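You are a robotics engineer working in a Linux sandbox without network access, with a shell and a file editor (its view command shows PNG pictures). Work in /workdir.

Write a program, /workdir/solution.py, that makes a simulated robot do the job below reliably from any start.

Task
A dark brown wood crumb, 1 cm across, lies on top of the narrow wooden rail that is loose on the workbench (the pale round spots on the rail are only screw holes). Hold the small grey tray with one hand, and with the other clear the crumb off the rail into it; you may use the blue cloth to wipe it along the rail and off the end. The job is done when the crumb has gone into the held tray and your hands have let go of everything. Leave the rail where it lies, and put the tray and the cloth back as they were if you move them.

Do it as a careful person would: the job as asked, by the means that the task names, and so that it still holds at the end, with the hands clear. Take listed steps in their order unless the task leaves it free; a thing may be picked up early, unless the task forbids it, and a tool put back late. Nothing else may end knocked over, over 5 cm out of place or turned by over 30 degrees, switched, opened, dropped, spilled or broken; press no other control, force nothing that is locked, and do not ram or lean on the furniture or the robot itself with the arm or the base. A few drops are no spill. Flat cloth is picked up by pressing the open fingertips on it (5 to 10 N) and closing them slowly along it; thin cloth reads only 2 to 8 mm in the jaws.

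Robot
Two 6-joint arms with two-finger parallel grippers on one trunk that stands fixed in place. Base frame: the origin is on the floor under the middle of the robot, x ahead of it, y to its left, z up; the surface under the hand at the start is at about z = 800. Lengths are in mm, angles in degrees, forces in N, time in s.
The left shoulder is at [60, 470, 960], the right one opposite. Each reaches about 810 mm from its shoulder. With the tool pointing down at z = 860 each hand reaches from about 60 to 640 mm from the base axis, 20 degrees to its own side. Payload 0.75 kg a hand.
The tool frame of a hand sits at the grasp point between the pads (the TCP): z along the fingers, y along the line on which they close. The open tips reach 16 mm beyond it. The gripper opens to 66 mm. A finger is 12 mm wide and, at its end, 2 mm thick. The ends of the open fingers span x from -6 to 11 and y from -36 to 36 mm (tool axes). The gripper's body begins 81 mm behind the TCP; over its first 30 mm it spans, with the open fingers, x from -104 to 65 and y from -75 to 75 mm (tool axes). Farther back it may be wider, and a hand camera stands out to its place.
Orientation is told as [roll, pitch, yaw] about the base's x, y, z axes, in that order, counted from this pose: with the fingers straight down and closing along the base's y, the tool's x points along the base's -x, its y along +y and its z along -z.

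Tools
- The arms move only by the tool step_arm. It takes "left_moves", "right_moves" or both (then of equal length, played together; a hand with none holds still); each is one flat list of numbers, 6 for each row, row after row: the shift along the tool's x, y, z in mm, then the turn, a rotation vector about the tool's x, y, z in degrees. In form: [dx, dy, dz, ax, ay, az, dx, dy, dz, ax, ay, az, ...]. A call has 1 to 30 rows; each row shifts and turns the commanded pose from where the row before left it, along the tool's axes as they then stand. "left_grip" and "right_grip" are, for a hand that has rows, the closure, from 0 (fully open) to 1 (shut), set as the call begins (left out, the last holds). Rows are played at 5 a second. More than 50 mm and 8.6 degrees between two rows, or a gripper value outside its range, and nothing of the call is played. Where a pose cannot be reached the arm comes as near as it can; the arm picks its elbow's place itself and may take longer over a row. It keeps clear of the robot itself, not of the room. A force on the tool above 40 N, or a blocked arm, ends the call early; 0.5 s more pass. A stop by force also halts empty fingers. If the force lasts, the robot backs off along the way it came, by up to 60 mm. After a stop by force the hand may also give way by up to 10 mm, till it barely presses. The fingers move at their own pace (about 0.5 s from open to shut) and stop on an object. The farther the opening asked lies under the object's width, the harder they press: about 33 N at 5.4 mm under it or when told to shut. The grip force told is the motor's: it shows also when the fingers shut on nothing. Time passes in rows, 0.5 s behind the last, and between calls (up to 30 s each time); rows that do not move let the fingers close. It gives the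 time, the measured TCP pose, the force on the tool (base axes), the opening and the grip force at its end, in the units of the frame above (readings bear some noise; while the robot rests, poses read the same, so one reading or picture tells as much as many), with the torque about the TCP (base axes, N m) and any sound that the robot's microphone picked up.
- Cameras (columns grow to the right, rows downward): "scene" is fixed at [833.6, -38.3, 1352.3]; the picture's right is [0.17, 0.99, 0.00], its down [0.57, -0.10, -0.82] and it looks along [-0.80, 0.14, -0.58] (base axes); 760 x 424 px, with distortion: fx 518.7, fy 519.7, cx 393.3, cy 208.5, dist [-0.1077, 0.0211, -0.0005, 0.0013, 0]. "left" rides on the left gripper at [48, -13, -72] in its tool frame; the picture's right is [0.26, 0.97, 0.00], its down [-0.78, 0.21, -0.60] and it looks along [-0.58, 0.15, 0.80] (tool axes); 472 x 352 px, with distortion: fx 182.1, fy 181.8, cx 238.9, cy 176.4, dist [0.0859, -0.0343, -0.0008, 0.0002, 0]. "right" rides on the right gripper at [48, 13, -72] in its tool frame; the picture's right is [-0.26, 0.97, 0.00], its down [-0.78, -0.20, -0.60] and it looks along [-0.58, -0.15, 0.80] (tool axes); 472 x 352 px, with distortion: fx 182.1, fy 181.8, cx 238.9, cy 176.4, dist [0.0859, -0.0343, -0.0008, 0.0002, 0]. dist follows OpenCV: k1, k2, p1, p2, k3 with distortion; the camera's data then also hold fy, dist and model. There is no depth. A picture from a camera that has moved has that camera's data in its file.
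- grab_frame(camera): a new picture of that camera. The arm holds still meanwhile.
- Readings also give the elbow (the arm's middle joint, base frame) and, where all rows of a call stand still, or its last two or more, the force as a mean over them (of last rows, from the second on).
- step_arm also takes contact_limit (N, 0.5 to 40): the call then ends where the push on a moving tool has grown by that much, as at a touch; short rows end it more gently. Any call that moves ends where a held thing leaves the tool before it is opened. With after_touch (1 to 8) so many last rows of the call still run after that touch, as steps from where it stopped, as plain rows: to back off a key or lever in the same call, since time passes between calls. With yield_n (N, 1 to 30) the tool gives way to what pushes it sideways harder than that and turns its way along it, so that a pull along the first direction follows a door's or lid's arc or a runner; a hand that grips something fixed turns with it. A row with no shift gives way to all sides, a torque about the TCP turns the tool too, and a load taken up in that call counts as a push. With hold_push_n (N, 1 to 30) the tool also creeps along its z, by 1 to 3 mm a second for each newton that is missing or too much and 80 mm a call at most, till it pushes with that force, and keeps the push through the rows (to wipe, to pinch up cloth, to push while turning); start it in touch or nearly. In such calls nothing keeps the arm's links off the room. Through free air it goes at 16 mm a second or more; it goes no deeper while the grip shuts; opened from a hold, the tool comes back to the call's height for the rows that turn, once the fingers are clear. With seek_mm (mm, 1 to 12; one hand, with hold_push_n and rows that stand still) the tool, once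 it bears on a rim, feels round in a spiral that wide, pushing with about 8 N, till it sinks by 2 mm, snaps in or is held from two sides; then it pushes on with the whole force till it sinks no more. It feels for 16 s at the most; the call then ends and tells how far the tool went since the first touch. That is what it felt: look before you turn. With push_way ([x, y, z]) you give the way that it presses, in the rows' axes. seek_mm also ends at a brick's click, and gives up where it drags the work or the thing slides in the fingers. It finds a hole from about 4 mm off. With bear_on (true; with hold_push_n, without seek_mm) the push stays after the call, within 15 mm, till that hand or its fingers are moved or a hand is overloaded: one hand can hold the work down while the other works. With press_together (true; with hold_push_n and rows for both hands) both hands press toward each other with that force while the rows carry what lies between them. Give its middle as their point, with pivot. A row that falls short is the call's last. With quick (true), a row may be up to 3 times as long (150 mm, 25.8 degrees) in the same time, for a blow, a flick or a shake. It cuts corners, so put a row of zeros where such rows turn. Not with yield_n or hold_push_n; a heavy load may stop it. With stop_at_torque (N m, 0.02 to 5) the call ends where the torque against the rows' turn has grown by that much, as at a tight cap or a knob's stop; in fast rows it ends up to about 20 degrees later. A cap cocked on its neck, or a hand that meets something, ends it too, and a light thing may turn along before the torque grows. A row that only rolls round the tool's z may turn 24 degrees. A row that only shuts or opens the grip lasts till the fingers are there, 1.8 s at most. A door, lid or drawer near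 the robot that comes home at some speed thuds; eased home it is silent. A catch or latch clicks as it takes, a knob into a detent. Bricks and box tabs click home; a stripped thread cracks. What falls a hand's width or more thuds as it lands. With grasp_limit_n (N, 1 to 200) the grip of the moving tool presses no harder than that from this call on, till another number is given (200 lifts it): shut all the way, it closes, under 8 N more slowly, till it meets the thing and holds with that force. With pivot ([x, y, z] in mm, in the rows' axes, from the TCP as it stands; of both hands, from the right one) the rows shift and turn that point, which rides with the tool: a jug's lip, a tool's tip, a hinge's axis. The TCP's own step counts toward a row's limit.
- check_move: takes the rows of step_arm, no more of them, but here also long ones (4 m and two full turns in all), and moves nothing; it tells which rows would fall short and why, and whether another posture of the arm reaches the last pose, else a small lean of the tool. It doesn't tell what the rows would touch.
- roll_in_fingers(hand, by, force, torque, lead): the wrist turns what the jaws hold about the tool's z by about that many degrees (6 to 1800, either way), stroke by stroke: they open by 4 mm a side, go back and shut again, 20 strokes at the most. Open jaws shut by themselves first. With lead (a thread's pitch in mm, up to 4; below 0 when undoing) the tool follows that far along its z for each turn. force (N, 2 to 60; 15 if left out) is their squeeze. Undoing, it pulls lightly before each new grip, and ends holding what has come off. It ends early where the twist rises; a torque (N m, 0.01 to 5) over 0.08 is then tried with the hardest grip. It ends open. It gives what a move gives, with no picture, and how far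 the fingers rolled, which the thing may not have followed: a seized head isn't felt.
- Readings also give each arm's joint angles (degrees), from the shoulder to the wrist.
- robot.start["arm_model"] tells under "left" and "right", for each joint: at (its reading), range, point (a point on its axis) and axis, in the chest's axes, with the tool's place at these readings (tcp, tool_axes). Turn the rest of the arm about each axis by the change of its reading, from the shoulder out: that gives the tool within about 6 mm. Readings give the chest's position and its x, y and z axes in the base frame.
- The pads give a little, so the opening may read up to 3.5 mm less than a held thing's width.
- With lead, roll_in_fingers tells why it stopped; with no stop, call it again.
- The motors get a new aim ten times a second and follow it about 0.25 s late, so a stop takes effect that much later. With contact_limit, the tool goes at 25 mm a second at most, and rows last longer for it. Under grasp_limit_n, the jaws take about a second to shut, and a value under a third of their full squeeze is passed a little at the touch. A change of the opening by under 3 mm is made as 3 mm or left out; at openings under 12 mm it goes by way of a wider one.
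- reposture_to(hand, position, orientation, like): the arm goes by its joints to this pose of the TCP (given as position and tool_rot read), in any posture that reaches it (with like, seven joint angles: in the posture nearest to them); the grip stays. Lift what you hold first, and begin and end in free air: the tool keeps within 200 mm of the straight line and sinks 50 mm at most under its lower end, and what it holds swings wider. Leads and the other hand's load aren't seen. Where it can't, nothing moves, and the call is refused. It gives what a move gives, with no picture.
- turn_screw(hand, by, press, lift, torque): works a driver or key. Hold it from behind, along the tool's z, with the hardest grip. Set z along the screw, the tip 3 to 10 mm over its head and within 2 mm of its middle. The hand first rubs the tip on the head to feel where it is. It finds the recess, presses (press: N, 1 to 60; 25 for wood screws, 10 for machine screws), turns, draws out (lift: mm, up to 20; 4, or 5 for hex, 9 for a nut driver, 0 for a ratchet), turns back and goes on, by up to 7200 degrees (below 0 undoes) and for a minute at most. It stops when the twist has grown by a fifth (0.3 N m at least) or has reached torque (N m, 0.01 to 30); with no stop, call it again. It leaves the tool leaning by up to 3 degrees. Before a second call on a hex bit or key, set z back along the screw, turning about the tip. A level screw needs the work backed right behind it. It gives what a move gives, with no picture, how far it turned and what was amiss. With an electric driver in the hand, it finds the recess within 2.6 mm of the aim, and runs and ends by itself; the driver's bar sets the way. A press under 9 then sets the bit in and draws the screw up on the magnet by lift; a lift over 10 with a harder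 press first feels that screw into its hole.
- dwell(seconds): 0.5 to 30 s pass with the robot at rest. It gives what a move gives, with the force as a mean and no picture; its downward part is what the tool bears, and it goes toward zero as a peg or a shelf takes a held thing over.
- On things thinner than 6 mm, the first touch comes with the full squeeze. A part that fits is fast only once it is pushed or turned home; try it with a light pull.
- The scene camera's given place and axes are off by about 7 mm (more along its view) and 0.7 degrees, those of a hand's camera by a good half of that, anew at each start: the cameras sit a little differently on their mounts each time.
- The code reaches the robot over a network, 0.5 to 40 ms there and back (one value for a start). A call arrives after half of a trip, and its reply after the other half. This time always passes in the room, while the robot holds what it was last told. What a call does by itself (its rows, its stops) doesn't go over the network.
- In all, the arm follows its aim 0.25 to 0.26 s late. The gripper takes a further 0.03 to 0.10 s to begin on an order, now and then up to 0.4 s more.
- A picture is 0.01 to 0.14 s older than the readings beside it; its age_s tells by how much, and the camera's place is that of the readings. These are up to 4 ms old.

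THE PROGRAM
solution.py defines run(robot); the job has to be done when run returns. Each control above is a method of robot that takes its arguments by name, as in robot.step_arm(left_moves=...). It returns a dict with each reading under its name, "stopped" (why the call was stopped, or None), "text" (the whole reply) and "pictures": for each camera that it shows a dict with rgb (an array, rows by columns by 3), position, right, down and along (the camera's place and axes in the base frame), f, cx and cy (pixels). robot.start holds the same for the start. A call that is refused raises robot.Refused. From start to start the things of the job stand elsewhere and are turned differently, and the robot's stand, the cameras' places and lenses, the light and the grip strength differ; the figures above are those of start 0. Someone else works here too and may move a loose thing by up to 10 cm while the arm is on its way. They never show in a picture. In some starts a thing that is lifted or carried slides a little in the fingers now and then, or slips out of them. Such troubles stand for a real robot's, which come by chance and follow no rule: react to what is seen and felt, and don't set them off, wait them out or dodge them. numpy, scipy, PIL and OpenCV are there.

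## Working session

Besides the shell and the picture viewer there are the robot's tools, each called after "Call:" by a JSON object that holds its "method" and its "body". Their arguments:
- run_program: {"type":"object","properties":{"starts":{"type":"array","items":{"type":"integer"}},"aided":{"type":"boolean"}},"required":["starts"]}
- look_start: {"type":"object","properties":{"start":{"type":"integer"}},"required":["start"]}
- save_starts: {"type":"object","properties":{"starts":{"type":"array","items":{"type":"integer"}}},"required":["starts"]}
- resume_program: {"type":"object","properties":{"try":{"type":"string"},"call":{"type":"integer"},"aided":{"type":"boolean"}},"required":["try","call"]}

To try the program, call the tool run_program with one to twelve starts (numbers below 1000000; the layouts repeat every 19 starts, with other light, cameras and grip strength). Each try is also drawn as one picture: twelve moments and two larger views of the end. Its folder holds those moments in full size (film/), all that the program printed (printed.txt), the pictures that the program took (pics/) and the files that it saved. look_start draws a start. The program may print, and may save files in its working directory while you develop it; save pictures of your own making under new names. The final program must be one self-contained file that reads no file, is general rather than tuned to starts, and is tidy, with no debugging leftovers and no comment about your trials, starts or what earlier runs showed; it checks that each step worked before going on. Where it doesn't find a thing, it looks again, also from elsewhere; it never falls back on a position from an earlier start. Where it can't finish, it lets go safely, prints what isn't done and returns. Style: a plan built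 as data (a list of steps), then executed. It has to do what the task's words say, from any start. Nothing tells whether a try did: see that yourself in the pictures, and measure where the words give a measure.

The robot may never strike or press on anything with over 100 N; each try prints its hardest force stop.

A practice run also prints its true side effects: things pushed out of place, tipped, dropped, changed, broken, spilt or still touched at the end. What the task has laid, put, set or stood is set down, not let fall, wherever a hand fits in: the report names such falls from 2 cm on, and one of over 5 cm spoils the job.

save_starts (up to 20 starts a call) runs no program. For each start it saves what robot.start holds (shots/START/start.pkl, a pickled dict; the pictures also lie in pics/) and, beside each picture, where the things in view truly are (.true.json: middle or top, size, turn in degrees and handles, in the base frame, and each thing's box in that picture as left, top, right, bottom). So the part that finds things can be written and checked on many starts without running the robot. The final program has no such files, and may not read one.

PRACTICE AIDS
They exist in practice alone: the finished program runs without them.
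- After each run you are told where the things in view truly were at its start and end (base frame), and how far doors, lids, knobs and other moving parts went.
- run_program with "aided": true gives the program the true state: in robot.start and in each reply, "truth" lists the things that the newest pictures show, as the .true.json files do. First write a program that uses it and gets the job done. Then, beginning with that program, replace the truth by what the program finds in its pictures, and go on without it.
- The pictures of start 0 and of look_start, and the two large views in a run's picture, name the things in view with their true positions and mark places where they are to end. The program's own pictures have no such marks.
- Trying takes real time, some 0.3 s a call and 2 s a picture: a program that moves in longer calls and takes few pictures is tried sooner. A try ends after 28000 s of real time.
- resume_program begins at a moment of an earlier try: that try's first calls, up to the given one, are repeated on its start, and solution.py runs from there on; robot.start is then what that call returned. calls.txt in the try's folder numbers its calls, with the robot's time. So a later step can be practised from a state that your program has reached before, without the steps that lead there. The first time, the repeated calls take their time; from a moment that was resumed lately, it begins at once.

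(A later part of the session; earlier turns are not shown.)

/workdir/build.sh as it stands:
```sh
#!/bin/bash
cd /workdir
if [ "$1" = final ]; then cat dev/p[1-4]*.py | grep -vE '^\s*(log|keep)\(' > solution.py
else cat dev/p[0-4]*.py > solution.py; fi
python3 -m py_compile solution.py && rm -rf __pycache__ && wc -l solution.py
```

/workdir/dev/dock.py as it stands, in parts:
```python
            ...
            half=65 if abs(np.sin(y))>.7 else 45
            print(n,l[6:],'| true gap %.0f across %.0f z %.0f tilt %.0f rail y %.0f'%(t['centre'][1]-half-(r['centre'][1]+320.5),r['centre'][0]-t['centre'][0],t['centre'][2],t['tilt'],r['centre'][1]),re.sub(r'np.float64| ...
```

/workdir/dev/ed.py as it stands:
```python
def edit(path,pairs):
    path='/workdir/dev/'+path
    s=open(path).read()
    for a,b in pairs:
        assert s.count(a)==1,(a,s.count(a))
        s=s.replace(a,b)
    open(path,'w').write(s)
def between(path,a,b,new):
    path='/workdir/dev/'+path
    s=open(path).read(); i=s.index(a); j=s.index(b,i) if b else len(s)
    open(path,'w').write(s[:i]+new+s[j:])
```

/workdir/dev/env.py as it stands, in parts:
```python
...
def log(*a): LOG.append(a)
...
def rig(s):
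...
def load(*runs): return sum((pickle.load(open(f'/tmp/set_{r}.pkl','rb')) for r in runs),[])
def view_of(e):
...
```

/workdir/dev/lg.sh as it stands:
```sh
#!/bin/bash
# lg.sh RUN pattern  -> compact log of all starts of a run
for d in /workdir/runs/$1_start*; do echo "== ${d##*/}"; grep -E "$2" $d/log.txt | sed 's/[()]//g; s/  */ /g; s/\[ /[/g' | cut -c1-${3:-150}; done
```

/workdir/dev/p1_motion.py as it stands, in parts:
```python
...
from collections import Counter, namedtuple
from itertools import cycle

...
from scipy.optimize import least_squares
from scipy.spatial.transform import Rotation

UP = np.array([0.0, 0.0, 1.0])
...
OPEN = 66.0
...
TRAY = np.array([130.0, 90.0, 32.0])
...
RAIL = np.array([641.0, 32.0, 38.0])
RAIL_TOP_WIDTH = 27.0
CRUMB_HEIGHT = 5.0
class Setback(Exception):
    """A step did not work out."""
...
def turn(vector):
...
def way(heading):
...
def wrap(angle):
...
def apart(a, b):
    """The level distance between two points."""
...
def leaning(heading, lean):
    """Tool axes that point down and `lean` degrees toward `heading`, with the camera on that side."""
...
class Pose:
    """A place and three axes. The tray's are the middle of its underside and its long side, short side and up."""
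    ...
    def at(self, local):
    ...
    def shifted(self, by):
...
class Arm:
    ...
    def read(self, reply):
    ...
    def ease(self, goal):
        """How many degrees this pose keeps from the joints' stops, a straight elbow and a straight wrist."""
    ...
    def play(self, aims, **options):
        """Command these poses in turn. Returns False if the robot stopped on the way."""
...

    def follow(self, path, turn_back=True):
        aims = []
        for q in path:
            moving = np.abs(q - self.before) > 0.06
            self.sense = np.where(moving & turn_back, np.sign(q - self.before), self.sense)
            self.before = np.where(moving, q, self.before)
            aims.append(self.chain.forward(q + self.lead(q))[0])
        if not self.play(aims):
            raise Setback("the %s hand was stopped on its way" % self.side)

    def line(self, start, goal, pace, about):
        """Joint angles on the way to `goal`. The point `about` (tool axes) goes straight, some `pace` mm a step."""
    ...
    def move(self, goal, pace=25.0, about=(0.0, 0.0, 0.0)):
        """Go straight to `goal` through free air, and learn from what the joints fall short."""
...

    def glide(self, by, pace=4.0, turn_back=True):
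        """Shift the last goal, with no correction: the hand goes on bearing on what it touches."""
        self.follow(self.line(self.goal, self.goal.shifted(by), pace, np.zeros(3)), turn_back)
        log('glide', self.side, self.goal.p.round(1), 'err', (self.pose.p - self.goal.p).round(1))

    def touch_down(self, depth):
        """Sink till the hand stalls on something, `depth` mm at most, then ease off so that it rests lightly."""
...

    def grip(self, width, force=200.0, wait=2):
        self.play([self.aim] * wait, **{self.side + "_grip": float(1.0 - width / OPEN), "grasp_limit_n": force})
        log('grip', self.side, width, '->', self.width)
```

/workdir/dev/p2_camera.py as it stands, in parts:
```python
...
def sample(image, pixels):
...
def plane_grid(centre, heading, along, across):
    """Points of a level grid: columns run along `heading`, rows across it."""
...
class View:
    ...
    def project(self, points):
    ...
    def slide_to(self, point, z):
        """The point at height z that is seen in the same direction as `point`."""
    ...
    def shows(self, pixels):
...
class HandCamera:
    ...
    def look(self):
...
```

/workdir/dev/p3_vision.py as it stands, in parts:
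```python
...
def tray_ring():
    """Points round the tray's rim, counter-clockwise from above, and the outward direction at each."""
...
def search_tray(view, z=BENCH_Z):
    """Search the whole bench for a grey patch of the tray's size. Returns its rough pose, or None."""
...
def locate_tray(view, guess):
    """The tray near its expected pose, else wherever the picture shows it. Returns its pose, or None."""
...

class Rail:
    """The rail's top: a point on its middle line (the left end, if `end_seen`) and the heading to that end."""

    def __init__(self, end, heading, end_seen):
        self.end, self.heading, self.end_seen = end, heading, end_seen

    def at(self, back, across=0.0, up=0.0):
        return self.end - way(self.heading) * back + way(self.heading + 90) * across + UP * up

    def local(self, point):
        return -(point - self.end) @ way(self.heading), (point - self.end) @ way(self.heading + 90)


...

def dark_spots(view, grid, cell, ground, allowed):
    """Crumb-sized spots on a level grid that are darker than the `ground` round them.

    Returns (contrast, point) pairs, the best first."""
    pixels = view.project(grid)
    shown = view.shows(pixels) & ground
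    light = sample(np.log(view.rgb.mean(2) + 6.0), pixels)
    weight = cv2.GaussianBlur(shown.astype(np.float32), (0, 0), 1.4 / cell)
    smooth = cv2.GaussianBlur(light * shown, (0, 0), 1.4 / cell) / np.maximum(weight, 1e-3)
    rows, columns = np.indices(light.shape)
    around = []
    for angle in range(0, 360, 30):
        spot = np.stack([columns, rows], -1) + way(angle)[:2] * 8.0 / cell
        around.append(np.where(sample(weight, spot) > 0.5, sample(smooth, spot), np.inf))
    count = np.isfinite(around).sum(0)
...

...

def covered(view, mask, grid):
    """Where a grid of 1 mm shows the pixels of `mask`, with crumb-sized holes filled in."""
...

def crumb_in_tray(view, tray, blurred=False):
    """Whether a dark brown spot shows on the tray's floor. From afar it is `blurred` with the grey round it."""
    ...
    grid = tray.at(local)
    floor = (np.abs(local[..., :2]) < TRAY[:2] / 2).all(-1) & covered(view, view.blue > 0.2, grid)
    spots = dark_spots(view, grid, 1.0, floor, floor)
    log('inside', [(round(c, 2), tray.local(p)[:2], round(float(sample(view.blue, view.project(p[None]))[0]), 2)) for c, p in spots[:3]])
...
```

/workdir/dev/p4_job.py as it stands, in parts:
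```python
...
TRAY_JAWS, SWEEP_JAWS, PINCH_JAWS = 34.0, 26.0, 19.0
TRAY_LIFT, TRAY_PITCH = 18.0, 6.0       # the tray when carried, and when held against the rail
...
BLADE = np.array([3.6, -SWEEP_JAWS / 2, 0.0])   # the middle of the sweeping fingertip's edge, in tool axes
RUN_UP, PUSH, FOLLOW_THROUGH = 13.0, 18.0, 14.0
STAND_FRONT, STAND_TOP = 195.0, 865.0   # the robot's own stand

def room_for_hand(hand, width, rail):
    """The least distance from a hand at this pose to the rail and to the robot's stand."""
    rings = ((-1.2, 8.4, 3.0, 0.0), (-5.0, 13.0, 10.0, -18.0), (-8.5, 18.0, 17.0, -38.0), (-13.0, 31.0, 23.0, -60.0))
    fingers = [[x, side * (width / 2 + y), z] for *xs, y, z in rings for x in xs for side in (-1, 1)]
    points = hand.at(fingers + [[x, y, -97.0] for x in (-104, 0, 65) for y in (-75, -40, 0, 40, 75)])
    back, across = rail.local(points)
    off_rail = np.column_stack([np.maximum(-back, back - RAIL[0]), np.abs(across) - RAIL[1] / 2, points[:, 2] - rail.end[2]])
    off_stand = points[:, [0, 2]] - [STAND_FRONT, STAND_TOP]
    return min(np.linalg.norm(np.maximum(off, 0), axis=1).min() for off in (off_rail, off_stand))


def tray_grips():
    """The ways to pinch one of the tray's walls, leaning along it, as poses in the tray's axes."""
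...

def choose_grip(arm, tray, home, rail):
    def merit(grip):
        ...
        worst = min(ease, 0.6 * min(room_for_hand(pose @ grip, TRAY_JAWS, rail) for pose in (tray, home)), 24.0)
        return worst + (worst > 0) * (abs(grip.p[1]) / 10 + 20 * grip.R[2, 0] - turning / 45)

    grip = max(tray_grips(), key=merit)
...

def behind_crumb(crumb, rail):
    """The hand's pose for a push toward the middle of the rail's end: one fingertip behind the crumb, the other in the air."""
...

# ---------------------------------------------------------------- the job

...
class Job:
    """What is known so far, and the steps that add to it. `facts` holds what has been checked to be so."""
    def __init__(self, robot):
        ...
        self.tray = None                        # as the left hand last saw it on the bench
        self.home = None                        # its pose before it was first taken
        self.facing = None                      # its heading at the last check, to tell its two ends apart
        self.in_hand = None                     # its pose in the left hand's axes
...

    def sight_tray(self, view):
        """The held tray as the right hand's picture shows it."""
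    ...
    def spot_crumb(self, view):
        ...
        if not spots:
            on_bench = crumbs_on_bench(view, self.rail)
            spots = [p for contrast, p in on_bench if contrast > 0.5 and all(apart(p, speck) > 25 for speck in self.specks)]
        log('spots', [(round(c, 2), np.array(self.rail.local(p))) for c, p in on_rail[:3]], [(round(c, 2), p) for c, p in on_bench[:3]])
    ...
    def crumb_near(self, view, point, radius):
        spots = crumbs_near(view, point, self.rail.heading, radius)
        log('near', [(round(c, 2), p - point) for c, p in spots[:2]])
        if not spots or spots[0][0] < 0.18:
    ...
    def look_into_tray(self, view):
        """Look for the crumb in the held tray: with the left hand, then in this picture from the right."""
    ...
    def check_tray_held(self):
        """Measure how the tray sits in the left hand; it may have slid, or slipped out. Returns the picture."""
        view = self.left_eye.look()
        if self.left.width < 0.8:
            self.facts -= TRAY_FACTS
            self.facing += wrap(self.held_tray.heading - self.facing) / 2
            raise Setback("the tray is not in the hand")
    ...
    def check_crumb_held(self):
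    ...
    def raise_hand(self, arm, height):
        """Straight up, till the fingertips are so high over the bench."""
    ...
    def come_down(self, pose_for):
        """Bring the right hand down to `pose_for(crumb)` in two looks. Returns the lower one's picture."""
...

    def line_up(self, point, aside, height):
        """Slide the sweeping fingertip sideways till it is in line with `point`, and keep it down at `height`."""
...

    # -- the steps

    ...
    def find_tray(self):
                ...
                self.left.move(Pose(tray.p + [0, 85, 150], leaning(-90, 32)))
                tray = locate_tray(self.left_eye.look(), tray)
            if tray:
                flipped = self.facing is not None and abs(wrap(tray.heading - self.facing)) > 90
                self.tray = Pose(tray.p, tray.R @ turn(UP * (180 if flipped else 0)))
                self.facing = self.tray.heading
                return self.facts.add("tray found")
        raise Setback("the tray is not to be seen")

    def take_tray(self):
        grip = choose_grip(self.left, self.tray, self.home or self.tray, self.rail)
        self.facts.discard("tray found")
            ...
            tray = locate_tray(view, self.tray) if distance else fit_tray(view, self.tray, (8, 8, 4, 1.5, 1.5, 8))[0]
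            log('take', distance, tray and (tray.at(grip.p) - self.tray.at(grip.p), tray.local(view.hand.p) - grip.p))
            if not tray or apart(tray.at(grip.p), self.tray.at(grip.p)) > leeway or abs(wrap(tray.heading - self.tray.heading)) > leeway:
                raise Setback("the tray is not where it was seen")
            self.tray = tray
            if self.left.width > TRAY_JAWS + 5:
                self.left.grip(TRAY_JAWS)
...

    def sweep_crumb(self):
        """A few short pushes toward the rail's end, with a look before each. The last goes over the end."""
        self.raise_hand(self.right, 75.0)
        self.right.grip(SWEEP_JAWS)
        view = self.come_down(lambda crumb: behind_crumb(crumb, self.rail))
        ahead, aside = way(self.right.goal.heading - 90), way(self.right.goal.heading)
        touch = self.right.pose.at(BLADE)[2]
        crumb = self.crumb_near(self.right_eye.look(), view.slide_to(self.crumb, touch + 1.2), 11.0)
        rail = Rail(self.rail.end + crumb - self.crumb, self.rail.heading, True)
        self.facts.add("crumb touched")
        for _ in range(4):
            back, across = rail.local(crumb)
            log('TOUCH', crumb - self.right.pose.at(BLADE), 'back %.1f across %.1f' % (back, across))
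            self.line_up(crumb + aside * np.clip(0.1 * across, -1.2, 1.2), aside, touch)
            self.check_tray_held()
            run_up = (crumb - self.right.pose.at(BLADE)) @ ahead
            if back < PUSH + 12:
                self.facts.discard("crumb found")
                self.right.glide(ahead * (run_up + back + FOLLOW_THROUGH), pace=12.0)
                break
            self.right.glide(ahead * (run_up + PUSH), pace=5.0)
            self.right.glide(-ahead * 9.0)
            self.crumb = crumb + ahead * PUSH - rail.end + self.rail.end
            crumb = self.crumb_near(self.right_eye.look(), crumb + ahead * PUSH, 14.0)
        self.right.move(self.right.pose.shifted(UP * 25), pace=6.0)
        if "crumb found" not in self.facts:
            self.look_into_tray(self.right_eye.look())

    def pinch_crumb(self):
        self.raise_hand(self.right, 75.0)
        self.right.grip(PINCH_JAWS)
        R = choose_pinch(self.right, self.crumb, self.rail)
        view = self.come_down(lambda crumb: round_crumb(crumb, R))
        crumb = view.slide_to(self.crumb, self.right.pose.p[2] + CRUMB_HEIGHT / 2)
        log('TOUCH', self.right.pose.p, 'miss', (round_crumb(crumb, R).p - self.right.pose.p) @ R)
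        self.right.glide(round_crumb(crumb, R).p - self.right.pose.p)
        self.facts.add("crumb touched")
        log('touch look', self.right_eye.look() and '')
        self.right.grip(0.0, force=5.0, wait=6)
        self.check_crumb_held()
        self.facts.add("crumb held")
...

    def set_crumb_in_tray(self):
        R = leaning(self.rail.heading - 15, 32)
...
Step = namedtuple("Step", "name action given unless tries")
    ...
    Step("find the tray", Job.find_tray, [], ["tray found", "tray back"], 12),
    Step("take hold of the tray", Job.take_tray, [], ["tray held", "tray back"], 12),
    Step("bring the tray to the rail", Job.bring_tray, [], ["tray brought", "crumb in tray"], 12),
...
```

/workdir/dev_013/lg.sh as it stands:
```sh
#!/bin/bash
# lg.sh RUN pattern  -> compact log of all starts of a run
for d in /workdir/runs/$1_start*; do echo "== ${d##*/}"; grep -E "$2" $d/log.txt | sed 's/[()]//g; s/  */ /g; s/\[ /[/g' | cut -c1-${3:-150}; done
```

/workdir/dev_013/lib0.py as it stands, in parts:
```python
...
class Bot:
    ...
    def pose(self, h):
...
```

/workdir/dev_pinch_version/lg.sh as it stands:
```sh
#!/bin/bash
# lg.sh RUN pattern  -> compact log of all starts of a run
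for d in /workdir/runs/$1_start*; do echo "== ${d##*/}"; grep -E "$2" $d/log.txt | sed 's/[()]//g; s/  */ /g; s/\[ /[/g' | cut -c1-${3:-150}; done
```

View /tmp/a.png

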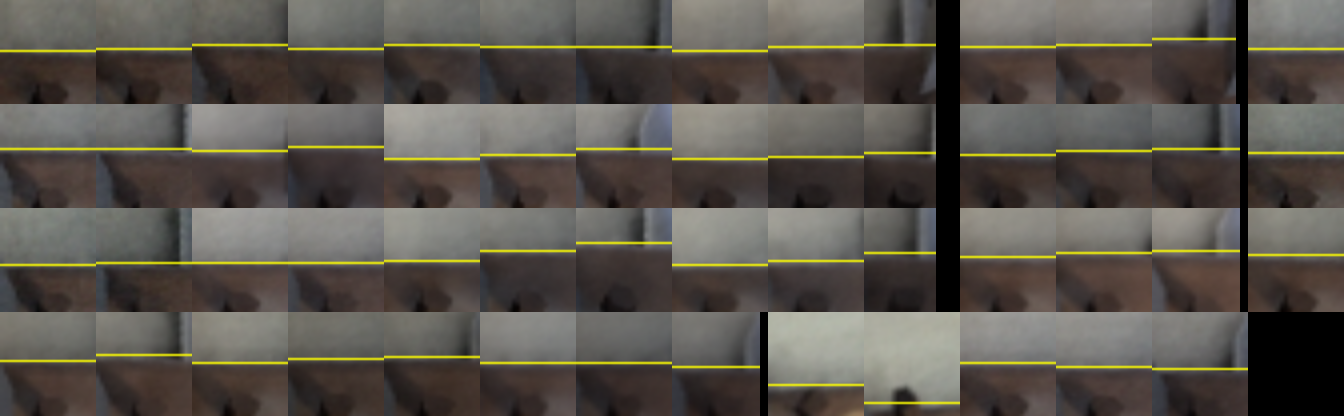

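```bash
cd /workdir && cp -r dev dev_016 && cat > /tmp/e3.py <<'EOF'
exec(open('/workdir/dev/ed.py').read())
edit('p1_motion.py',[
('''    def follow(self, path, turn_back=True):''','''    def follow(self, path, turn_back=True, **options):'''),
('''        if not self.play(aims):
''','''        if not self.play(aims, **options):
'''),
('''    def glide(self, by, pace=4.0, turn_back=True):
        """Shift the last goal, with no correction: the hand goes on bearing on what it touches."""
        self.follow(self.line(self.goal, self.goal.shifted(by), pace, np.zeros(3)), turn_back)
''','''    def glide(self, by, pace=4.0, turn_back=True, **options):
        """Shift the last goal, with no correction: the hand goes on bearing on what it touches."""
        self.follow(self.line(self.goal, self.goal.shifted(by), pace, np.zeros(3)), turn_back, **options)
'''),
('''    def grip(self, width, force=200.0, wait=2):
        self.play([self.aim] * wait, **{self.side + "_grip": float(1.0 - width / OPEN), "grasp_limit_n": force})
''','''    def jaws(self, width, force=200.0):
        return {self.side + "_grip": float(1.0 - width / OPEN), "grasp_limit_n": force}

    def grip(self, width, force=200.0, wait=2):
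        self.play([self.aim] * wait, **self.jaws(width, force))
'''),
('from scipy.spatial.transform import Rotation\n','from scipy.spatial.distance import cdist\nfrom scipy.spatial.transform import Rotation\n'),
])
edit('p3_vision.py',[
('''class Rail:
''','''def cloth_round(view, tray):
    """The points in and round the tray where the blue cloth shows, in the tray's axes."""
    local = plane_grid(UP * 5.0, 0, np.arange(-110, 110, 2.0), np.arange(-90, 90, 2.0))
    pixels = view.project(tray.at(local))
    return local[(sample(view.blue, pixels) > 1.05) & view.shows(pixels)]


def snag_of(cloth):
    """Where the cloth has caught in the tray's wall, with x leading inward, and how far it reaches in. Or None."""
    ring, outward = tray_ring()
    caught = cdist(ring[:, :2], cloth[:, :2]).min(1) < 4.5 if len(cloth) > 100 else np.zeros(len(ring), bool)
    if caught.sum() < 3:
        return None
    inward = -outward[caught].sum(0)
    middle = ring[caught][np.linalg.norm(ring[caught] - ring[caught].mean(0), axis=1).argmin()]
    wall = Pose(middle, turn(UP * np.degrees(np.arctan2(inward[1], inward[0]))))
    inside = cloth[(np.abs(cloth[:, :2]) < TRAY[:2] / 2).all(1)]
    return wall, wall.local(inside)[:, 0].max(initial=0.0)


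class Rail:
'''),
('''def dark_spots(view''','''def rail_beside(view, rail, point):
    """The rail, shifted sideways so that its far edge is where a close picture shows it next to `point`."""
    back, across = rail.local(point)[0], np.arange(-25, -2, 0.5)
    pixels = view.project(plane_grid(rail.at(back), rail.heading, np.arange(-8, np.clip(back - 3, 0, 16)), across))
    wood, beyond = ((sample(mask, pixels) > 0.5) & view.shows(pixels) for mask in (view.brown, view.bench | view.grey))
    fit = [wood[i:i + 6].mean(0) @ beyond[i - 6:i].mean(0) for i in range(6, len(across) - 6)]
    log('edge', round(max(fit)), across[6 + np.argmax(fit)] + 0.6 + RAIL_TOP_WIDTH / 2)
    if max(fit) < 5:
        return rail
    return Rail(rail.at(0, across[6 + np.argmax(fit)] + 0.6 + RAIL_TOP_WIDTH / 2), rail.heading, rail.end_seen)


def dark_spots(view'''),
])
between('p3_vision.py','def covered(','def crumb_in_tray','''def covered(view, mask, grid, kernel):
    """Where a grid shows the pixels of `mask`, with the holes that are smaller than `kernel` filled in."""
    return cv2.morphologyEx((sample(mask, view.project(grid)) > 0.5).astype(np.uint8), cv2.MORPH_CLOSE, kernel) > 0


def crumbs_on_bench(view, point, heading, radius):
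    """Dark spots on the bench round `point`, also those that lie against a side or the end of the rail."""
    grid = plane_grid(point, heading, *[np.arange(-radius - 14, radius + 14, 1.0)] * 2)
    ground = covered(view, view.bench, grid, np.ones((1, 19), np.uint8)) | covered(view, view.bench, grid, np.ones((19, 1), np.uint8))
    return dark_spots(view, grid, 1.0, ground, ground & (np.linalg.norm(grid - point, axis=-1) < radius))


def crumbs_near(view, point, heading, radius):
    """Dark spots on the rail round `point`, in a close picture."""
    cell = 0.6
    grid = plane_grid(point, heading, *[np.arange(-radius - 14, radius + 14, cell)] * 2)
    return dark_spots(view, grid, cell, sample(view.grey, view.project(grid)) < 0.5, np.linalg.norm(grid - point, axis=-1) < radius)


''')
edit('p3_vision.py',[('''    floor = (np.abs(local[..., :2]) < TRAY[:2] / 2).all(-1) & covered(view, view.blue > 0.2, grid)
''','''    floor = covered(view, view.blue > 0.2, grid, cv2.getStructuringElement(cv2.MORPH_ELLIPSE, (19, 19)))
    floor &= (np.abs(local[..., :2]) < TRAY[:2] / 2).all(-1)
''')])

between('p4_job.py','def room_for_hand','def tray_grips','''def room_for_hand(hand, width, rail):
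    """The least distance from a hand at this pose to the rail and to the robot's stand; below zero if it is in them."""
    rings = ((-1.2, 8.4, 3.0, 0.0), (-5.0, 13.0, 10.0, -18.0), (-8.5, 18.0, 17.0, -38.0), (-13.0, 31.0, 23.0, -60.0))
    fingers = [[x, side * (width / 2 + y), z] for *xs, y, z in rings for x in xs for side in (-1, 1)]
    points = hand.at(fingers + [[x, y, -97.0] for x in (-104, 0, 65) for y in (-75, -40, 0, 40, 75)])
    back, across = rail.local(points)
    off_rail = np.column_stack([np.maximum(-back, back - RAIL[0]), np.abs(across) - RAIL[1] / 2, points[:, 2] - rail.end[2]])
    off_stand = points[:, [0, 2]] - [STAND_FRONT, STAND_TOP]
    return min((np.linalg.norm(np.maximum(off, 0), axis=1) + np.minimum(off.max(1), 0)).min() for off in (off_rail, off_stand))


''')
edit('p4_job.py',[
('def choose_grip(arm, tray, home, rail):','def choose_grip(arm, tray, home, rail, cloth):'),
('''        return worst + (worst > 0) * (abs(grip.p[1]) / 10 + 20 * grip.R[2, 0] - turning / 45)
''','''        by_cloth = (np.linalg.norm(cloth - grip.p, axis=1) < 28).any()
        return worst + (worst > 0) * (abs(grip.p[1]) / 10 + 20 * grip.R[2, 0] - turning / 45 - 7 * by_cloth)
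'''),
('''choose_grip(self.left, self.tray, self.home or self.tray, self.rail)''','''choose_grip(self.left, self.tray, self.home or self.tray, self.rail, self.cloth)'''),
('''        self.home = None                        # its pose before it was first taken
''','''        self.cloth = None                       # the cloth's points round it, in its axes
        self.home = None                        # its pose before it was first moved
'''),
('''                tray = locate_tray(self.left_eye.look(), tray)
            if tray:
''','''                view = self.left_eye.look()
                tray = locate_tray(view, tray)
            if tray:
'''),
('''                self.facing = self.tray.heading
                return self.facts.add("tray found")
        raise Setback("the tray is not to be seen")
''','''                self.facing, self.cloth = self.tray.heading, cloth_round(view, self.tray)
                return self.facts.update({"tray found"} if snag_of(self.cloth) else {"tray found", "tray free"})
        raise Setback("the tray is not to be seen")

    def free_tray(self):
        """One fingertip pins the cloth next to the snag. The jaws open, so that the other pushes the tray off it."""
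        wall, depth = snag_of(self.cloth)
        side = max((-1, 1), key=lambda side: self.left.ease(on_cloth(self.tray @ wall, side)))
        self.facts.discard("tray found")
        self.left.grip(0.0)
        for height, leeway in ((90, 35.0), (35, 15.0)):
            self.left.move(on_cloth(self.tray @ wall, side).shifted(UP * height), pace=15.0)
            self.follow_tray(locate_tray(self.left_eye.look(), self.tray), wall.p, leeway)
        self.home = self.home or self.tray
        self.left.glide(on_cloth(self.tray @ wall, side).p + UP * 14 - self.left.goal.p)
        self.left.touch_down(36.0)
        self.left.glide(-UP * 8.0)
        log('snag', wall.p, wall.heading, depth, side, self.left_eye.look() and '')
        leading = self.left.goal.R[:, 1] * np.sign(self.left.goal.R[2, 1])
        for width in np.arange(13.0, min(depth + 40.0, OPEN) + 1, 6.5):
            self.left.glide(leading * (width - self.left.width) / 2, **self.left.jaws(min(width, OPEN)))
        log('pushed', self.left_eye.look() and '')
        self.left.move(self.left.pose.shifted(UP * 45 - leading * 8), pace=6.0)
'''),
('''            log('take', distance, tray and (tray.at(grip.p) - self.tray.at(grip.p), tray.local(view.hand.p) - grip.p))
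            if not tray or apart(tray.at(grip.p), self.tray.at(grip.p)) > leeway or abs(wrap(tray.heading - self.tray.heading)) > leeway:
                raise Setback("the tray is not where it was seen")
            self.tray = tray
''','''            self.follow_tray(tray, grip.p, leeway)
'''),
('''    def sight_tray(self, view):''','''    def follow_tray(self, tray, point, leeway):
        """Take over a closer sighting of the standing tray, unless its `point` or its heading is far off."""
        log('follow', tray and (tray.at(point) - self.tray.at(point), tray.heading - self.tray.heading))
        if not tray or apart(tray.at(point), self.tray.at(point)) > leeway or abs(wrap(tray.heading - self.tray.heading)) > leeway:
            raise Setback("the tray is not where it was seen")
        self.tray = tray

    def sight_tray(self, view):'''),
('''    Step("take hold of the tray"''','''    Step("free the tray from the cloth", Job.free_tray, [], ["tray free"], 4),
    Step("take hold of the tray"'''),
('''            on_bench = crumbs_on_bench(view, self.rail)
''','''            below = np.r_[view.hand.p[:2], self.rail.end[2] - RAIL[2] + CRUMB_HEIGHT / 2]
            on_bench = crumbs_on_bench(view, below, self.rail.heading, 200.0)
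'''),
('''        spots = crumbs_near(view, point, self.rail.heading, radius)
''','''        spots = (crumbs_on_bench if "crumb fallen" in self.facts else crumbs_near)(view, point, self.rail.heading, radius)
'''),
])
between('p4_job.py','def behind_crumb','# ---------------------------------------------------------------- the job','''def on_cloth(wall, side):
    """The shut hand's pose on the cloth outside this place of a wall, with the finger next to the wall the higher one."""
    R = turn(way(wall.heading - 90) * 10.0) @ leaning(wall.heading + 90 * side, 0)
    return Pose(wall.at([-18.0, 0.0, 5.0]) - R[:, 0] * BLADE[0], R)


def steering(crumb, rail):
    """How far a push is turned from the rail's line, so as to bring the crumb back to the middle."""
    across = rail.local(crumb)[1]
    return -np.clip(10.0 * (across - np.clip(across, -3.0, 3.0)), -40.0, 40.0)


def behind_crumb(crumb, rail):
    """The hand's pose for a push: one fingertip on the flat of the rail behind the crumb, the other in the air."""
    steer = steering(crumb, rail)
    heading = rail.heading + steer
    R = turn(way(heading - 90) * 28.0) @ leaning(heading + 90, 0)
    spot = crumb - way(heading) * RUN_UP - UP * CRUMB_HEIGHT / 2
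    across = rail.local(spot)[1]
    return Pose(spot - way(heading + 90) * (across - np.clip(across, -5.0, 5.0)) / way(steer)[0] - R @ BLADE, R)


def round_crumb(crumb, R):
    """The hand's pose for a pinch: the crumb between the fingertips, toward their lower corner."""
    pad = np.array([3.6 - 4.5 * R[2, 0], 0.0, -2.0])
    return Pose(np.r_[(crumb - R @ pad)[:2], crumb[2] - CRUMB_HEIGHT / 2], R)


def choose_pinch(arm, crumb, rail):
    """Tool axes for a pinch, and the level way along which the fingers slide up to the crumb, clear of the rail."""
    def merit(choice):
        twist, lean, sense = choice
        hand = round_crumb(crumb, leaning(rail.heading + twist, lean))
        start = hand.shifted(-way(hand.heading) * sense * RUN_UP)
        room = min(room_for_hand(hand, PINCH_JAWS, rail) + 6.0, room_for_hand(start, PINCH_JAWS, rail))
        return min(arm.ease(start), arm.ease(start.shifted(UP * 55)), 2 * room, 16.0) - abs(twist - 90) / 45 - abs(lean - 14) / 8 + sense / 2

    twist, lean, sense = max(product((-20, -5, 25, 60, 90, 120), (-14, -6, 2, 8, 14, 20), (-1, 1)), key=merit)
    log('pinch choice', twist, lean, sense, round(merit((twist, lean, sense)), 1), rail.local(crumb))
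    return leaning(rail.heading + twist, lean), way(rail.heading + twist) * sense


''')
edit('p1_motion.py',[('import cycle','import cycle, product')])
between('p4_job.py','    def line_up(','    # -- the steps','''    def line_up(self, crumb, edge, aside, height):
        """Slide the fingertips' point `edge` sideways till it is in line with the crumb, and keep it down at `height`.

        Returns the crumb's place, which is looked at anew after a longer slide."""
        for _ in range(5):
            tip = self.right.pose.at(edge)
            miss, lift = (crumb - tip) @ aside, max(tip[2] - height - 0.5, 0.0)
            log('line up %.1f %.1f' % (miss, tip[2] - height))
            if abs(miss) < 1.2 and lift < 1.0:
                break
            self.right.glide(aside * miss * 0.8 - UP * lift)
            if abs(miss) > 4.0:
                crumb = self.crumb_near(self.right_eye.look(), crumb, 9.0)
        return crumb

''')
between('p4_job.py','    def sweep_crumb(','    def set_crumb_in_tray','''    def sweep_crumb(self):
        """A few short pushes toward the rail's end, with a look before each. The last goes over the end."""
        self.raise_hand(self.right, 75.0)
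        self.right.grip(SWEEP_JAWS)
        view = self.come_down(lambda crumb: behind_crumb(crumb, self.rail))
        ahead, aside = way(self.right.goal.heading - 90), way(self.right.goal.heading)
        steer, touch = wrap(self.right.goal.heading - 90 - self.rail.heading), self.right.pose.at(BLADE)[2]
        view, expected = self.right_eye.look(), view.slide_to(self.crumb, touch + 1.2)
        crumb = self.crumb_near(view, expected, 11.0)
        rail = rail_beside(view, Rail(self.rail.end + crumb - self.crumb, self.rail.heading, True), crumb)
        self.facts.add("crumb touched")
        for _ in range(3):
            back, across = rail.local(crumb)
            log('TOUCH', crumb - self.right.pose.at(BLADE), 'steer %.0f back %.1f across %.1f' % (steer, back, across))
            push = PUSH if max(abs(steer), abs(steering(crumb, rail))) < 18 else SHORT_PUSH
            crumb = self.line_up(crumb, BLADE, aside, touch)
            self.check_tray_held()
            run_up = (crumb - self.right.pose.at(BLADE)) @ ahead
            if back < push + 12 and abs(across + back * np.tan(np.radians(steer))) < 8:
                self.facts.discard("crumb found")
                self.right.glide(ahead * (run_up + back + FOLLOW_THROUGH), pace=12.0)
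                break
            self.right.glide(ahead * (run_up + push), pace=5.0)
            self.right.glide(-ahead * 9.0)
            self.crumb = crumb + ahead * push - rail.end + self.rail.end
            view = self.right_eye.look()
            crumb = self.crumb_near(view, crumb + ahead * push, 14.0)
            rail = rail_beside(view, rail, crumb)
            self.crumb = crumb - rail.end + self.rail.end
            if abs(steering(crumb, rail) - steer) > 18:
                break
        self.right.move(self.right.pose.shifted(UP * 25), pace=6.0)
        if "crumb found" not in self.facts:
            self.look_into_tray(self.right_eye.look())

    def pinch_crumb(self):
        """Touch down short of the crumb, slide the fingertips to either side of it, and close them gently."""
        self.raise_hand(self.right, 75.0)
        self.right.grip(PINCH_JAWS)
        R, ahead = choose_pinch(self.right, self.crumb, self.rail)
        view = self.come_down(lambda crumb: round_crumb(crumb, R).shifted(-ahead * RUN_UP))
        touch = self.right.pose.p[2]
        crumb = self.crumb_near(self.right_eye.look(), view.slide_to(self.crumb, touch + 1.2), 11.0)
        crumb = self.line_up(crumb, np.zeros(3), R[:, 1], touch)
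        self.facts.add("crumb touched")
        for _ in range(2):
            self.right.glide(ahead * ((round_crumb(crumb, R).p - self.right.pose.p) @ ahead))
        log('PINCH', self.right.pose.p[2] - touch, 'miss', (round_crumb(crumb, R).p - self.right.pose.p) @ R, self.right_eye.look() and '')
        self.right.grip(0.0, force=5.0, wait=6)
        self.check_crumb_held()
        self.facts.add("crumb held")
        self.right.move(self.right.pose.shifted(UP * (TRAY_LIFT + TRAY[2] + 14) - ahead * RUN_UP), pace=6.0)

''')
edit('p4_job.py',[('RUN_UP, PUSH, FOLLOW_THROUGH = 13.0, 18.0, 14.0','RUN_UP, PUSH, SHORT_PUSH, FOLLOW_THROUGH = 13.0, 18.0, 11.0, 14.0')])
EOF
python3 /tmp/e3.py && ./build.sh; cat > /tmp/c.py <<'EOF'
exec(open('/workdir/dev/env.py').read())
S=load('016')
for e in S:
    if e['f'].endswith('v004_left'):
        v=view_of(e); t=locate_tray(v,search_tray(v)); c=cloth_round(v,t); s=snag_of(c)
        print(e['f'],len(c),s and (s[0].p,s[0].heading,s[1],(t@s[0]).p,(t@s[0]).heading))
        if s:
            arm=rig(int(e['f'].split('start')[1].split('/')[0]))['left'].arm
            print([arm.ease(on_cloth(t@s[0],k)) for k in(-1,1)], on_cloth(t@s[0],-1).R.round(2))
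    if e['f'].startswith('016_start3') and e['side']=='right' and e['f'][-9:-6]>='027':
        v=view_of(e); sp=crumbs_on_bench(v,np.r_[v.hand.p[:2],802.5],90,200.)
        print(e['f'],[(round(c,2),p[:2]) for c,p in sp[:3]])
EOF
python3 /tmp/c.py | sed 's/np.float64//g; s/array//g'
```

```text
1291 solution.py
016_start15/v004_left 1270 (([65., -4.,  0.]), (175.26354567593935), (34.70390392384506), ([343.7, 193.8, 811.2]), (-101.8486612333131))
[(32.93563054450956), (-21.204316269230105)] [[-1.   0.2 -0. ]
 [ 0.2  1.  -0.2]
 [ 0.  -0.2 -1. ]]
016_start16/v004_left 0 None
016_start17/v004_left 1208 (([44., 45.,  0.]), (-109.73289874413265), (16.431489324792604), ([350. , 188.9, 801.6]), (-92.01355072411452))
[(29.643961145929964), (-32.04784222495525)] [[-1.   0.  -0. ]
 [ 0.   1.  -0.2]
 [ 0.  -0.2 -1. ]]
016_start18/v004_left 323 None
016_start3/v004_left 0 None
016_start3/v027_right [(0.36, ([513.7,  31.2])), (0.31, ([430.6,  37.6])), (0.19, ([675.2, -19.7]))]
016_start3/v029_right [(0.78, ([486. , -69.8])), (0.34, ([524.2,  26.6])), (0.33, ([424.3,  31.3]))]
016_start3/v031_right [(1.09, ([492.2, -73.7])), (0.39, ([535.9,  25.2])), (0.36, ([424.8,  33.7]))]
016_start3/v034_right [(0.87, ([485. , -69.5])), (0.75, ([662.9,  11.8])), (0.38, ([417.7,  93.3]))]
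016_start3/v036_right [(0.96, ([491.4, -74.1])), (0.35, ([420.4,  98.3])), (0.25, ([474.8,  87.3]))]
016_start3/v037_right [(0.55, ([489.4, -74.3])), (0.27, ([ 650.4, -149.7])), (0.25, ([ 646.1, -172.5]))]
016_start3/v039_right [(0.86, ([485.5, -69.8])), (0.46, ([662.4,  11. ])), (0.4, ([417.2,  93. ]))]
016_start3/v041_right [(0.89, ([491.4, -73.9])), (0.47, ([426.5,  97.3])), (0.34, ([446.6,  92.9]))]
016_start3/v042_right [(0.64, ([363.1, 236.7])), (0.37, ([397.2, 240.8])), (0.36, ([412.1, 243.9]))]
016_start4/v004_left 48 None
```

```bash
cd /workdir && cat > /tmp/e4.py <<'EOF'
exec(open('/workdir/dev/ed.py').read())
edit('p4_job.py',[('''            below = np.r_[view.hand.p[:2], self.rail.end[2] - RAIL[2] + CRUMB_HEIGHT / 2]
            on_bench = crumbs_on_bench(view, below, self.rail.heading, 200.0)
''','''            below = self.rail.at(self.rail.local(view.hand.p)[0], 0, CRUMB_HEIGHT / 2 - RAIL[2])
            on_bench = crumbs_on_bench(view, below, self.rail.heading, 165.0)
''')])
EOF
python3 /tmp/e4.py && ./build.sh
```

```text
1291 solution.py
```

Call:
{"method": "run_program", "body": {"starts": [15,17,3], "aided": true}}

```text
start 15: the program ran to its end; ended at 193 s after 175 calls; force stops 0; side effects: rag was pushed out of place; picture: runs/017_start15/film.png
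truly, at the start (base frame, mm): screw tray middle [328.0, 136.0, 816.0], turned -102.0 degrees; bung chip middle [420.0, -80.0, 840.0], turned 90.0 degrees; microfibre cloth middle [449.0, 350.0, 803.0], its own corners [[637.0, 206.0, 804.0], [593.0, 527.0, 803.0], [272.0, 488.0, 804.0], [318.0, 170.0, 807.0]], 100% lying open; aft toe rail middle [420.0, -350.0, 819.0], turned 90.0 degrees; flat pry bar middle [625.0, -181.0, 812.0], turned 90.0 degrees; spare pack release button middle [473.0, -440.0, 825.0], slid to -0.0 (shut 0.0, open 4.0); toe rail screw middle [688.0, 12.0, 807.0], turned 90.0 degrees; toe rail screw middle [688.0, 243.0, 807.0], turned 90.0 degrees; battery pack middle [530.0, -440.0, 822.0], turned 180.0 degrees
truly, at the end (base frame, mm): screw tray middle [327.0, 136.0, 824.0], turned -94.0 degrees; bung chip middle [324.0, 89.0, 808.0], turned -24.0 degrees; microfibre cloth middle [411.0, 259.0, 808.0], its own corners [[583.0, 107.0, 806.0], [537.0, 428.0, 803.0], [277.0, 387.0, 812.0], [351.0, 207.0, 885.0]], 72% lying open; aft toe rail middle [420.0, -350.0, 819.0], turned 90.0 degrees; flat pry bar middle [625.0, -181.0, 812.0], turned 90.0 degrees; spare pack release button middle [473.0, -440.0, 825.0], slid to -0.0 (shut 0.0, open 4.0); battery pack middle [530.0, -440.0, 822.0], turned 180.0 degrees; forward toe rail middle [688.0, -402.0, 819.0], turned 90.0 degrees; toe rail screw middle [688.0, 12.0, 807.0], turned 90.0 degrees; toe rail screw middle [688.0, 243.0, 807.0], turned 90.0 degrees; battery charger middle [560.0, -585.0, 824.0], turned 90.0 degrees; rubber mallet middle [795.0, -440.0, 825.0], turned 93.0 degrees; long screwdriver middle [745.0, -31.0, 813.0], turned -92.0 degrees
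truly, parts that move: spare pack release button slides from 0 (shut) to 4 (open) mm: -0 at the start, -0 to -0 on the way, -0 at the end
Done: the crumb is in the tray, and the tray is back in its place.

start 17: the program ran to its end; ended at 183 s after 152 calls; force stops 0; side effects: screw tray was pushed out of place; rag was pushed out of place; picture: runs/017_start17/film.png
truly, at the start (base frame, mm): screw tray middle [323.0, 132.0, 816.0], turned 24.0 degrees; bung chip middle [420.0, -80.0, 840.0], turned 90.0 degrees; aft toe rail middle [420.0, -350.0, 819.0], turned 90.0 degrees; flat pry bar middle [625.0, -181.0, 812.0], turned 90.0 degrees; microfibre cloth middle [449.0, 350.0, 803.0], its own corners [[636.0, 206.0, 804.0], [593.0, 527.0, 803.0], [272.0, 489.0, 804.0], [316.0, 172.0, 807.0]], 100% lying open; toe rail screw middle [688.0, 12.0, 807.0], turned 90.0 degrees; battery pack middle [530.0, -440.0, 822.0], turned 180.0 degrees
truly, at the end (base frame, mm): screw tray middle [259.0, -5.0, 818.0], turned -19.0 degrees; bung chip middle [420.0, -80.0, 840.0], turned 90.0 degrees; aft toe rail middle [420.0, -350.0, 819.0], turned 90.0 degrees; microfibre cloth middle [409.0, 176.0, 804.0], its own corners [[595.0, 48.0, 805.0], [533.0, 365.0, 803.0], [223.0, 281.0, 804.0], [293.0, 26.0, 810.0]], 93% lying open; flat pry bar middle [625.0, -181.0, 812.0], turned 90.0 degrees; spare pack release button middle [473.0, -440.0, 825.0], slid to -0.0 (shut 0.0, open 4.0); battery pack middle [530.0, -440.0, 822.0], turned 180.0 degrees; forward toe rail middle [688.0, -402.0, 819.0], turned 90.0 degrees; toe rail screw middle [688.0, 12.0, 807.0], turned 90.0 degrees; battery charger middle [560.0, -585.0, 824.0], turned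 90.0 degrees
truly, parts that move: spare pack release button slides from 0 (shut) to 4 (open) mm: -0 at the start, -0 to -0 on the way, -0 at the end
Not done: free the tray from the cloth; take hold of the tray; bring the tray to the rail; find the crumb; hold the tray against the rail's end; sweep the crumb into the tray; put the tray back; see that the crumb is still in the tray; clear the hands

start 3: the program ran to its end; ended at 119 s after 108 calls; force stops 0; side effects: none; picture: runs/017_start3/film.png
truly, at the start (base frame, mm): screw tray middle [345.0, 69.0, 816.0], turned 6.0 degrees; bung chip middle [470.0, -30.0, 840.0], turned 90.0 degrees; aft toe rail middle [470.0, -300.0, 819.0], turned 90.0 degrees; microfibre cloth middle [499.0, 401.0, 803.0], its own corners [[686.0, 256.0, 804.0], [643.0, 577.0, 803.0], [323.0, 540.0, 804.0], [365.0, 220.0, 803.0]], 100% lying open; spare pack release button middle [523.0, -390.0, 825.0], slid to -0.0 (shut 0.0, open 4.0); flat pry bar middle [675.0, -131.0, 812.0], turned 90.0 degrees; battery pack middle [580.0, -390.0, 822.0], turned 180.0 degrees; toe rail screw middle [738.0, 293.0, 807.0], turned 90.0 degrees; toe rail screw middle [738.0, 62.0, 807.0], turned 90.0 degrees
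truly, at the end (base frame, mm): screw tray middle [343.0, 63.0, 816.0], turned 7.0 degrees; bung chip middle [341.0, 57.0, 807.0], turned 129.0 degrees; aft toe rail middle [469.0, -300.0, 819.0], turned 90.0 degrees; flat pry bar middle [675.0, -131.0, 812.0], turned 90.0 degrees; spare pack release button middle [523.0, -390.0, 825.0], slid to -0.0 (shut 0.0, open 4.0); battery pack middle [580.0, -390.0, 822.0], turned 180.0 degrees; microfibre cloth middle [499.0, 401.0, 803.0], its own corners [[686.0, 256.0, 804.0], [643.0, 577.0, 803.0], [323.0, 540.0, 804.0], [365.0, 220.0, 803.0]], 100% lying open; forward toe rail middle [738.0, -352.0, 819.0], turned 90.0 degrees; toe rail screw middle [738.0, 62.0, 807.0], turned 90.0 degrees; battery charger middle [610.0, -535.0, 824.0], turned 90.0 degrees; rubber mallet middle [845.0, -390.0, 825.0], turned 93.0 degrees
truly, parts that move: spare pack release button slides from 0 (shut) to 4 (open) mm: -0 at the start, -0 to -0 on the way, -0 at the end
Done: the crumb is in the tray, and the tray is back in its place.
```

```bash
cd /workdir && sed 's/[()]//g; s/  */ /g; s/\[ /[/g' runs/017_start17/log.txt | awk '/STEP free/{n++} n==1' | cut -c1-120 | head -40; python3 dev/crop.py /tmp/a.png 3 1 0 0 472 352 1.2 runs/017_start17/v0{06,07,08,10}_left.pkl runs/017_start15/v0{06,07,08,10,14}_left.pkl; dev/lg.sh 017 'snag|STEP free' 100
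```

```text
STEP free the tray from the cloth
grip left 0.0 -> 0.0
move left [352.6 206. 897.5] err [-1.3 -0. -2.8] q [38. 9. 109. 10. 57. 32.] off [0.1 -0.4 0.2 -0.3 -0.1 0.1]
LOOK 5 left tray [323, 132, 816] 24 0 chip [420, -80, 840] 90 0
locate_tray [1.0] [316. 137.7 798.9] 17.7 tilt [-1.3 -0.1]
follow [-6.8, 5.1, -3. ], 0.23816286382255214
move left [345.7 211.1 839.6] err [0.8 -1.7 1.5] q [38. 13. 115. 11. 46. 29.] off [0. -0.4 0.4 -0.3 -0.3 0.2]
LOOK 6 left tray [323, 132, 816] 24 0 chip [420, -80, 840] 90 0
locate_tray [1.0] [316.4 136.4 797.6] 16.6 tilt [-0.4 0.2]
follow [1.4, -1.8, -1.9], -1.0453761008435727
glide left [347.5 209.3 816.6] err [0.5 -0.1 0.3]
glide left [347.5 209.3 812.6] err [0.2 0.2 0.3]
glide left [347.5 209.3 810.6] err [0.3 0.1 1.3]
glide left [347.5 209.3 808.6] err [-0.1 0.1 0.6]
glide left [347.5 209.3 806.6] err [0.4 -0.3 1.2]
glide left [347.5 209.3 804.6] err [0.8 -0.5 1.7]
glide left [347.5 209.3 802.6] err [1.1 -0.6 2.1]
glide left [347.5 209.3 800.6] err [1. -0.8 2.8]
glide left [347.5 209.3 798.6] err [1.2 -1. 4.3]
glide left [347.5 209.3 796.6] err [1.4 -1.1 6. ]
glide left [347.5 209.3 794.6] err [1.8 -1.6 7.8]
glide left [347.5 209.3 799.6] err [1.8 -1.6 2.8]
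glide left [347.5 209.3 791.6] err [2.9 -2.8 10.7]
LOOK 7 left tray [324, 132, 816] 24 0 chip [420, -80, 840] 90 0
snag [41.5 45. 0. ] -108.93137601960026 16.02780964482103 -1 
glide left [347.4 202.9 792.7] err [3.9 -0.5 10.8]
glide left [347.3 198.2 793.5] err [6. 1. 10.3]
glide left [347.2 192.4 794.6] err [6.4 1. 10.1]
glide left [347. 187.2 795.5] err [6. 1.5 9.6]
glide left [346.9 181.8 796.4] err [6.6 1.4 9. ]
glide left [346.8 176.2 797.4] err [6.7 1.3 9. ]
glide left [346.7 171.1 798.3] err [6.3 1.1 8.7]
LOOK 8 left tray [311, 92, 819] 6 4 chip [420, -80, 840] 90 0
pushed 
move left [353.2 180. 850.6] err [-1.1 0.3 1.4] q [41. 15. 110. 10. 47. 33.] off [-0.1 -0.1 0.1 -0.2 -0.1 0.2]
STEP find the tray
move left [352.1 180.3 890. ] err [-1.2 0.9 -0.1] q [41. 11. 108. 9. 54. 35.] off [-0.1 0. -0.1 -0.3 -0. 0.2]
grip left 66.0 -> 65.6
move left [410. 270. 1060.] err [0. 0.6 -2.4] q [8. 0. 100. 46. 79. 89.] off [-0. -0.3 -0. -0.2 -0.3 0.2]
LOOK 9 left tray [312, 91, 816] 6 0 chip [420, -80, 840] 90 0
== 017_start15
STEP free the tray from the cloth
snag [65. -4. 0.] 176.83809653408463 34.052915161616994 -1 
STEP free the tray from the cloth
snag [65. -4. 0.] 178.94676368751723 31.362390601918076 -1 
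== 017_start17
STEP free the tray from the cloth
snag [41.5 45. 0. ] -108.93137601960026 16.02780964482103 -1 
STEP free the tray from the cloth
snag [41.5 45. 0. ] -103.05616970888273 13.002797115809074 -1 
STEP free the tray from the cloth
snag [46.5 45. 0. ] -105.15860269161526 15.131814857786722 -1 
STEP free the tray from the cloth
snag [44. 45. 0.] -99.11295080660351 14.810670485884007 -1 
== 017_start3
```

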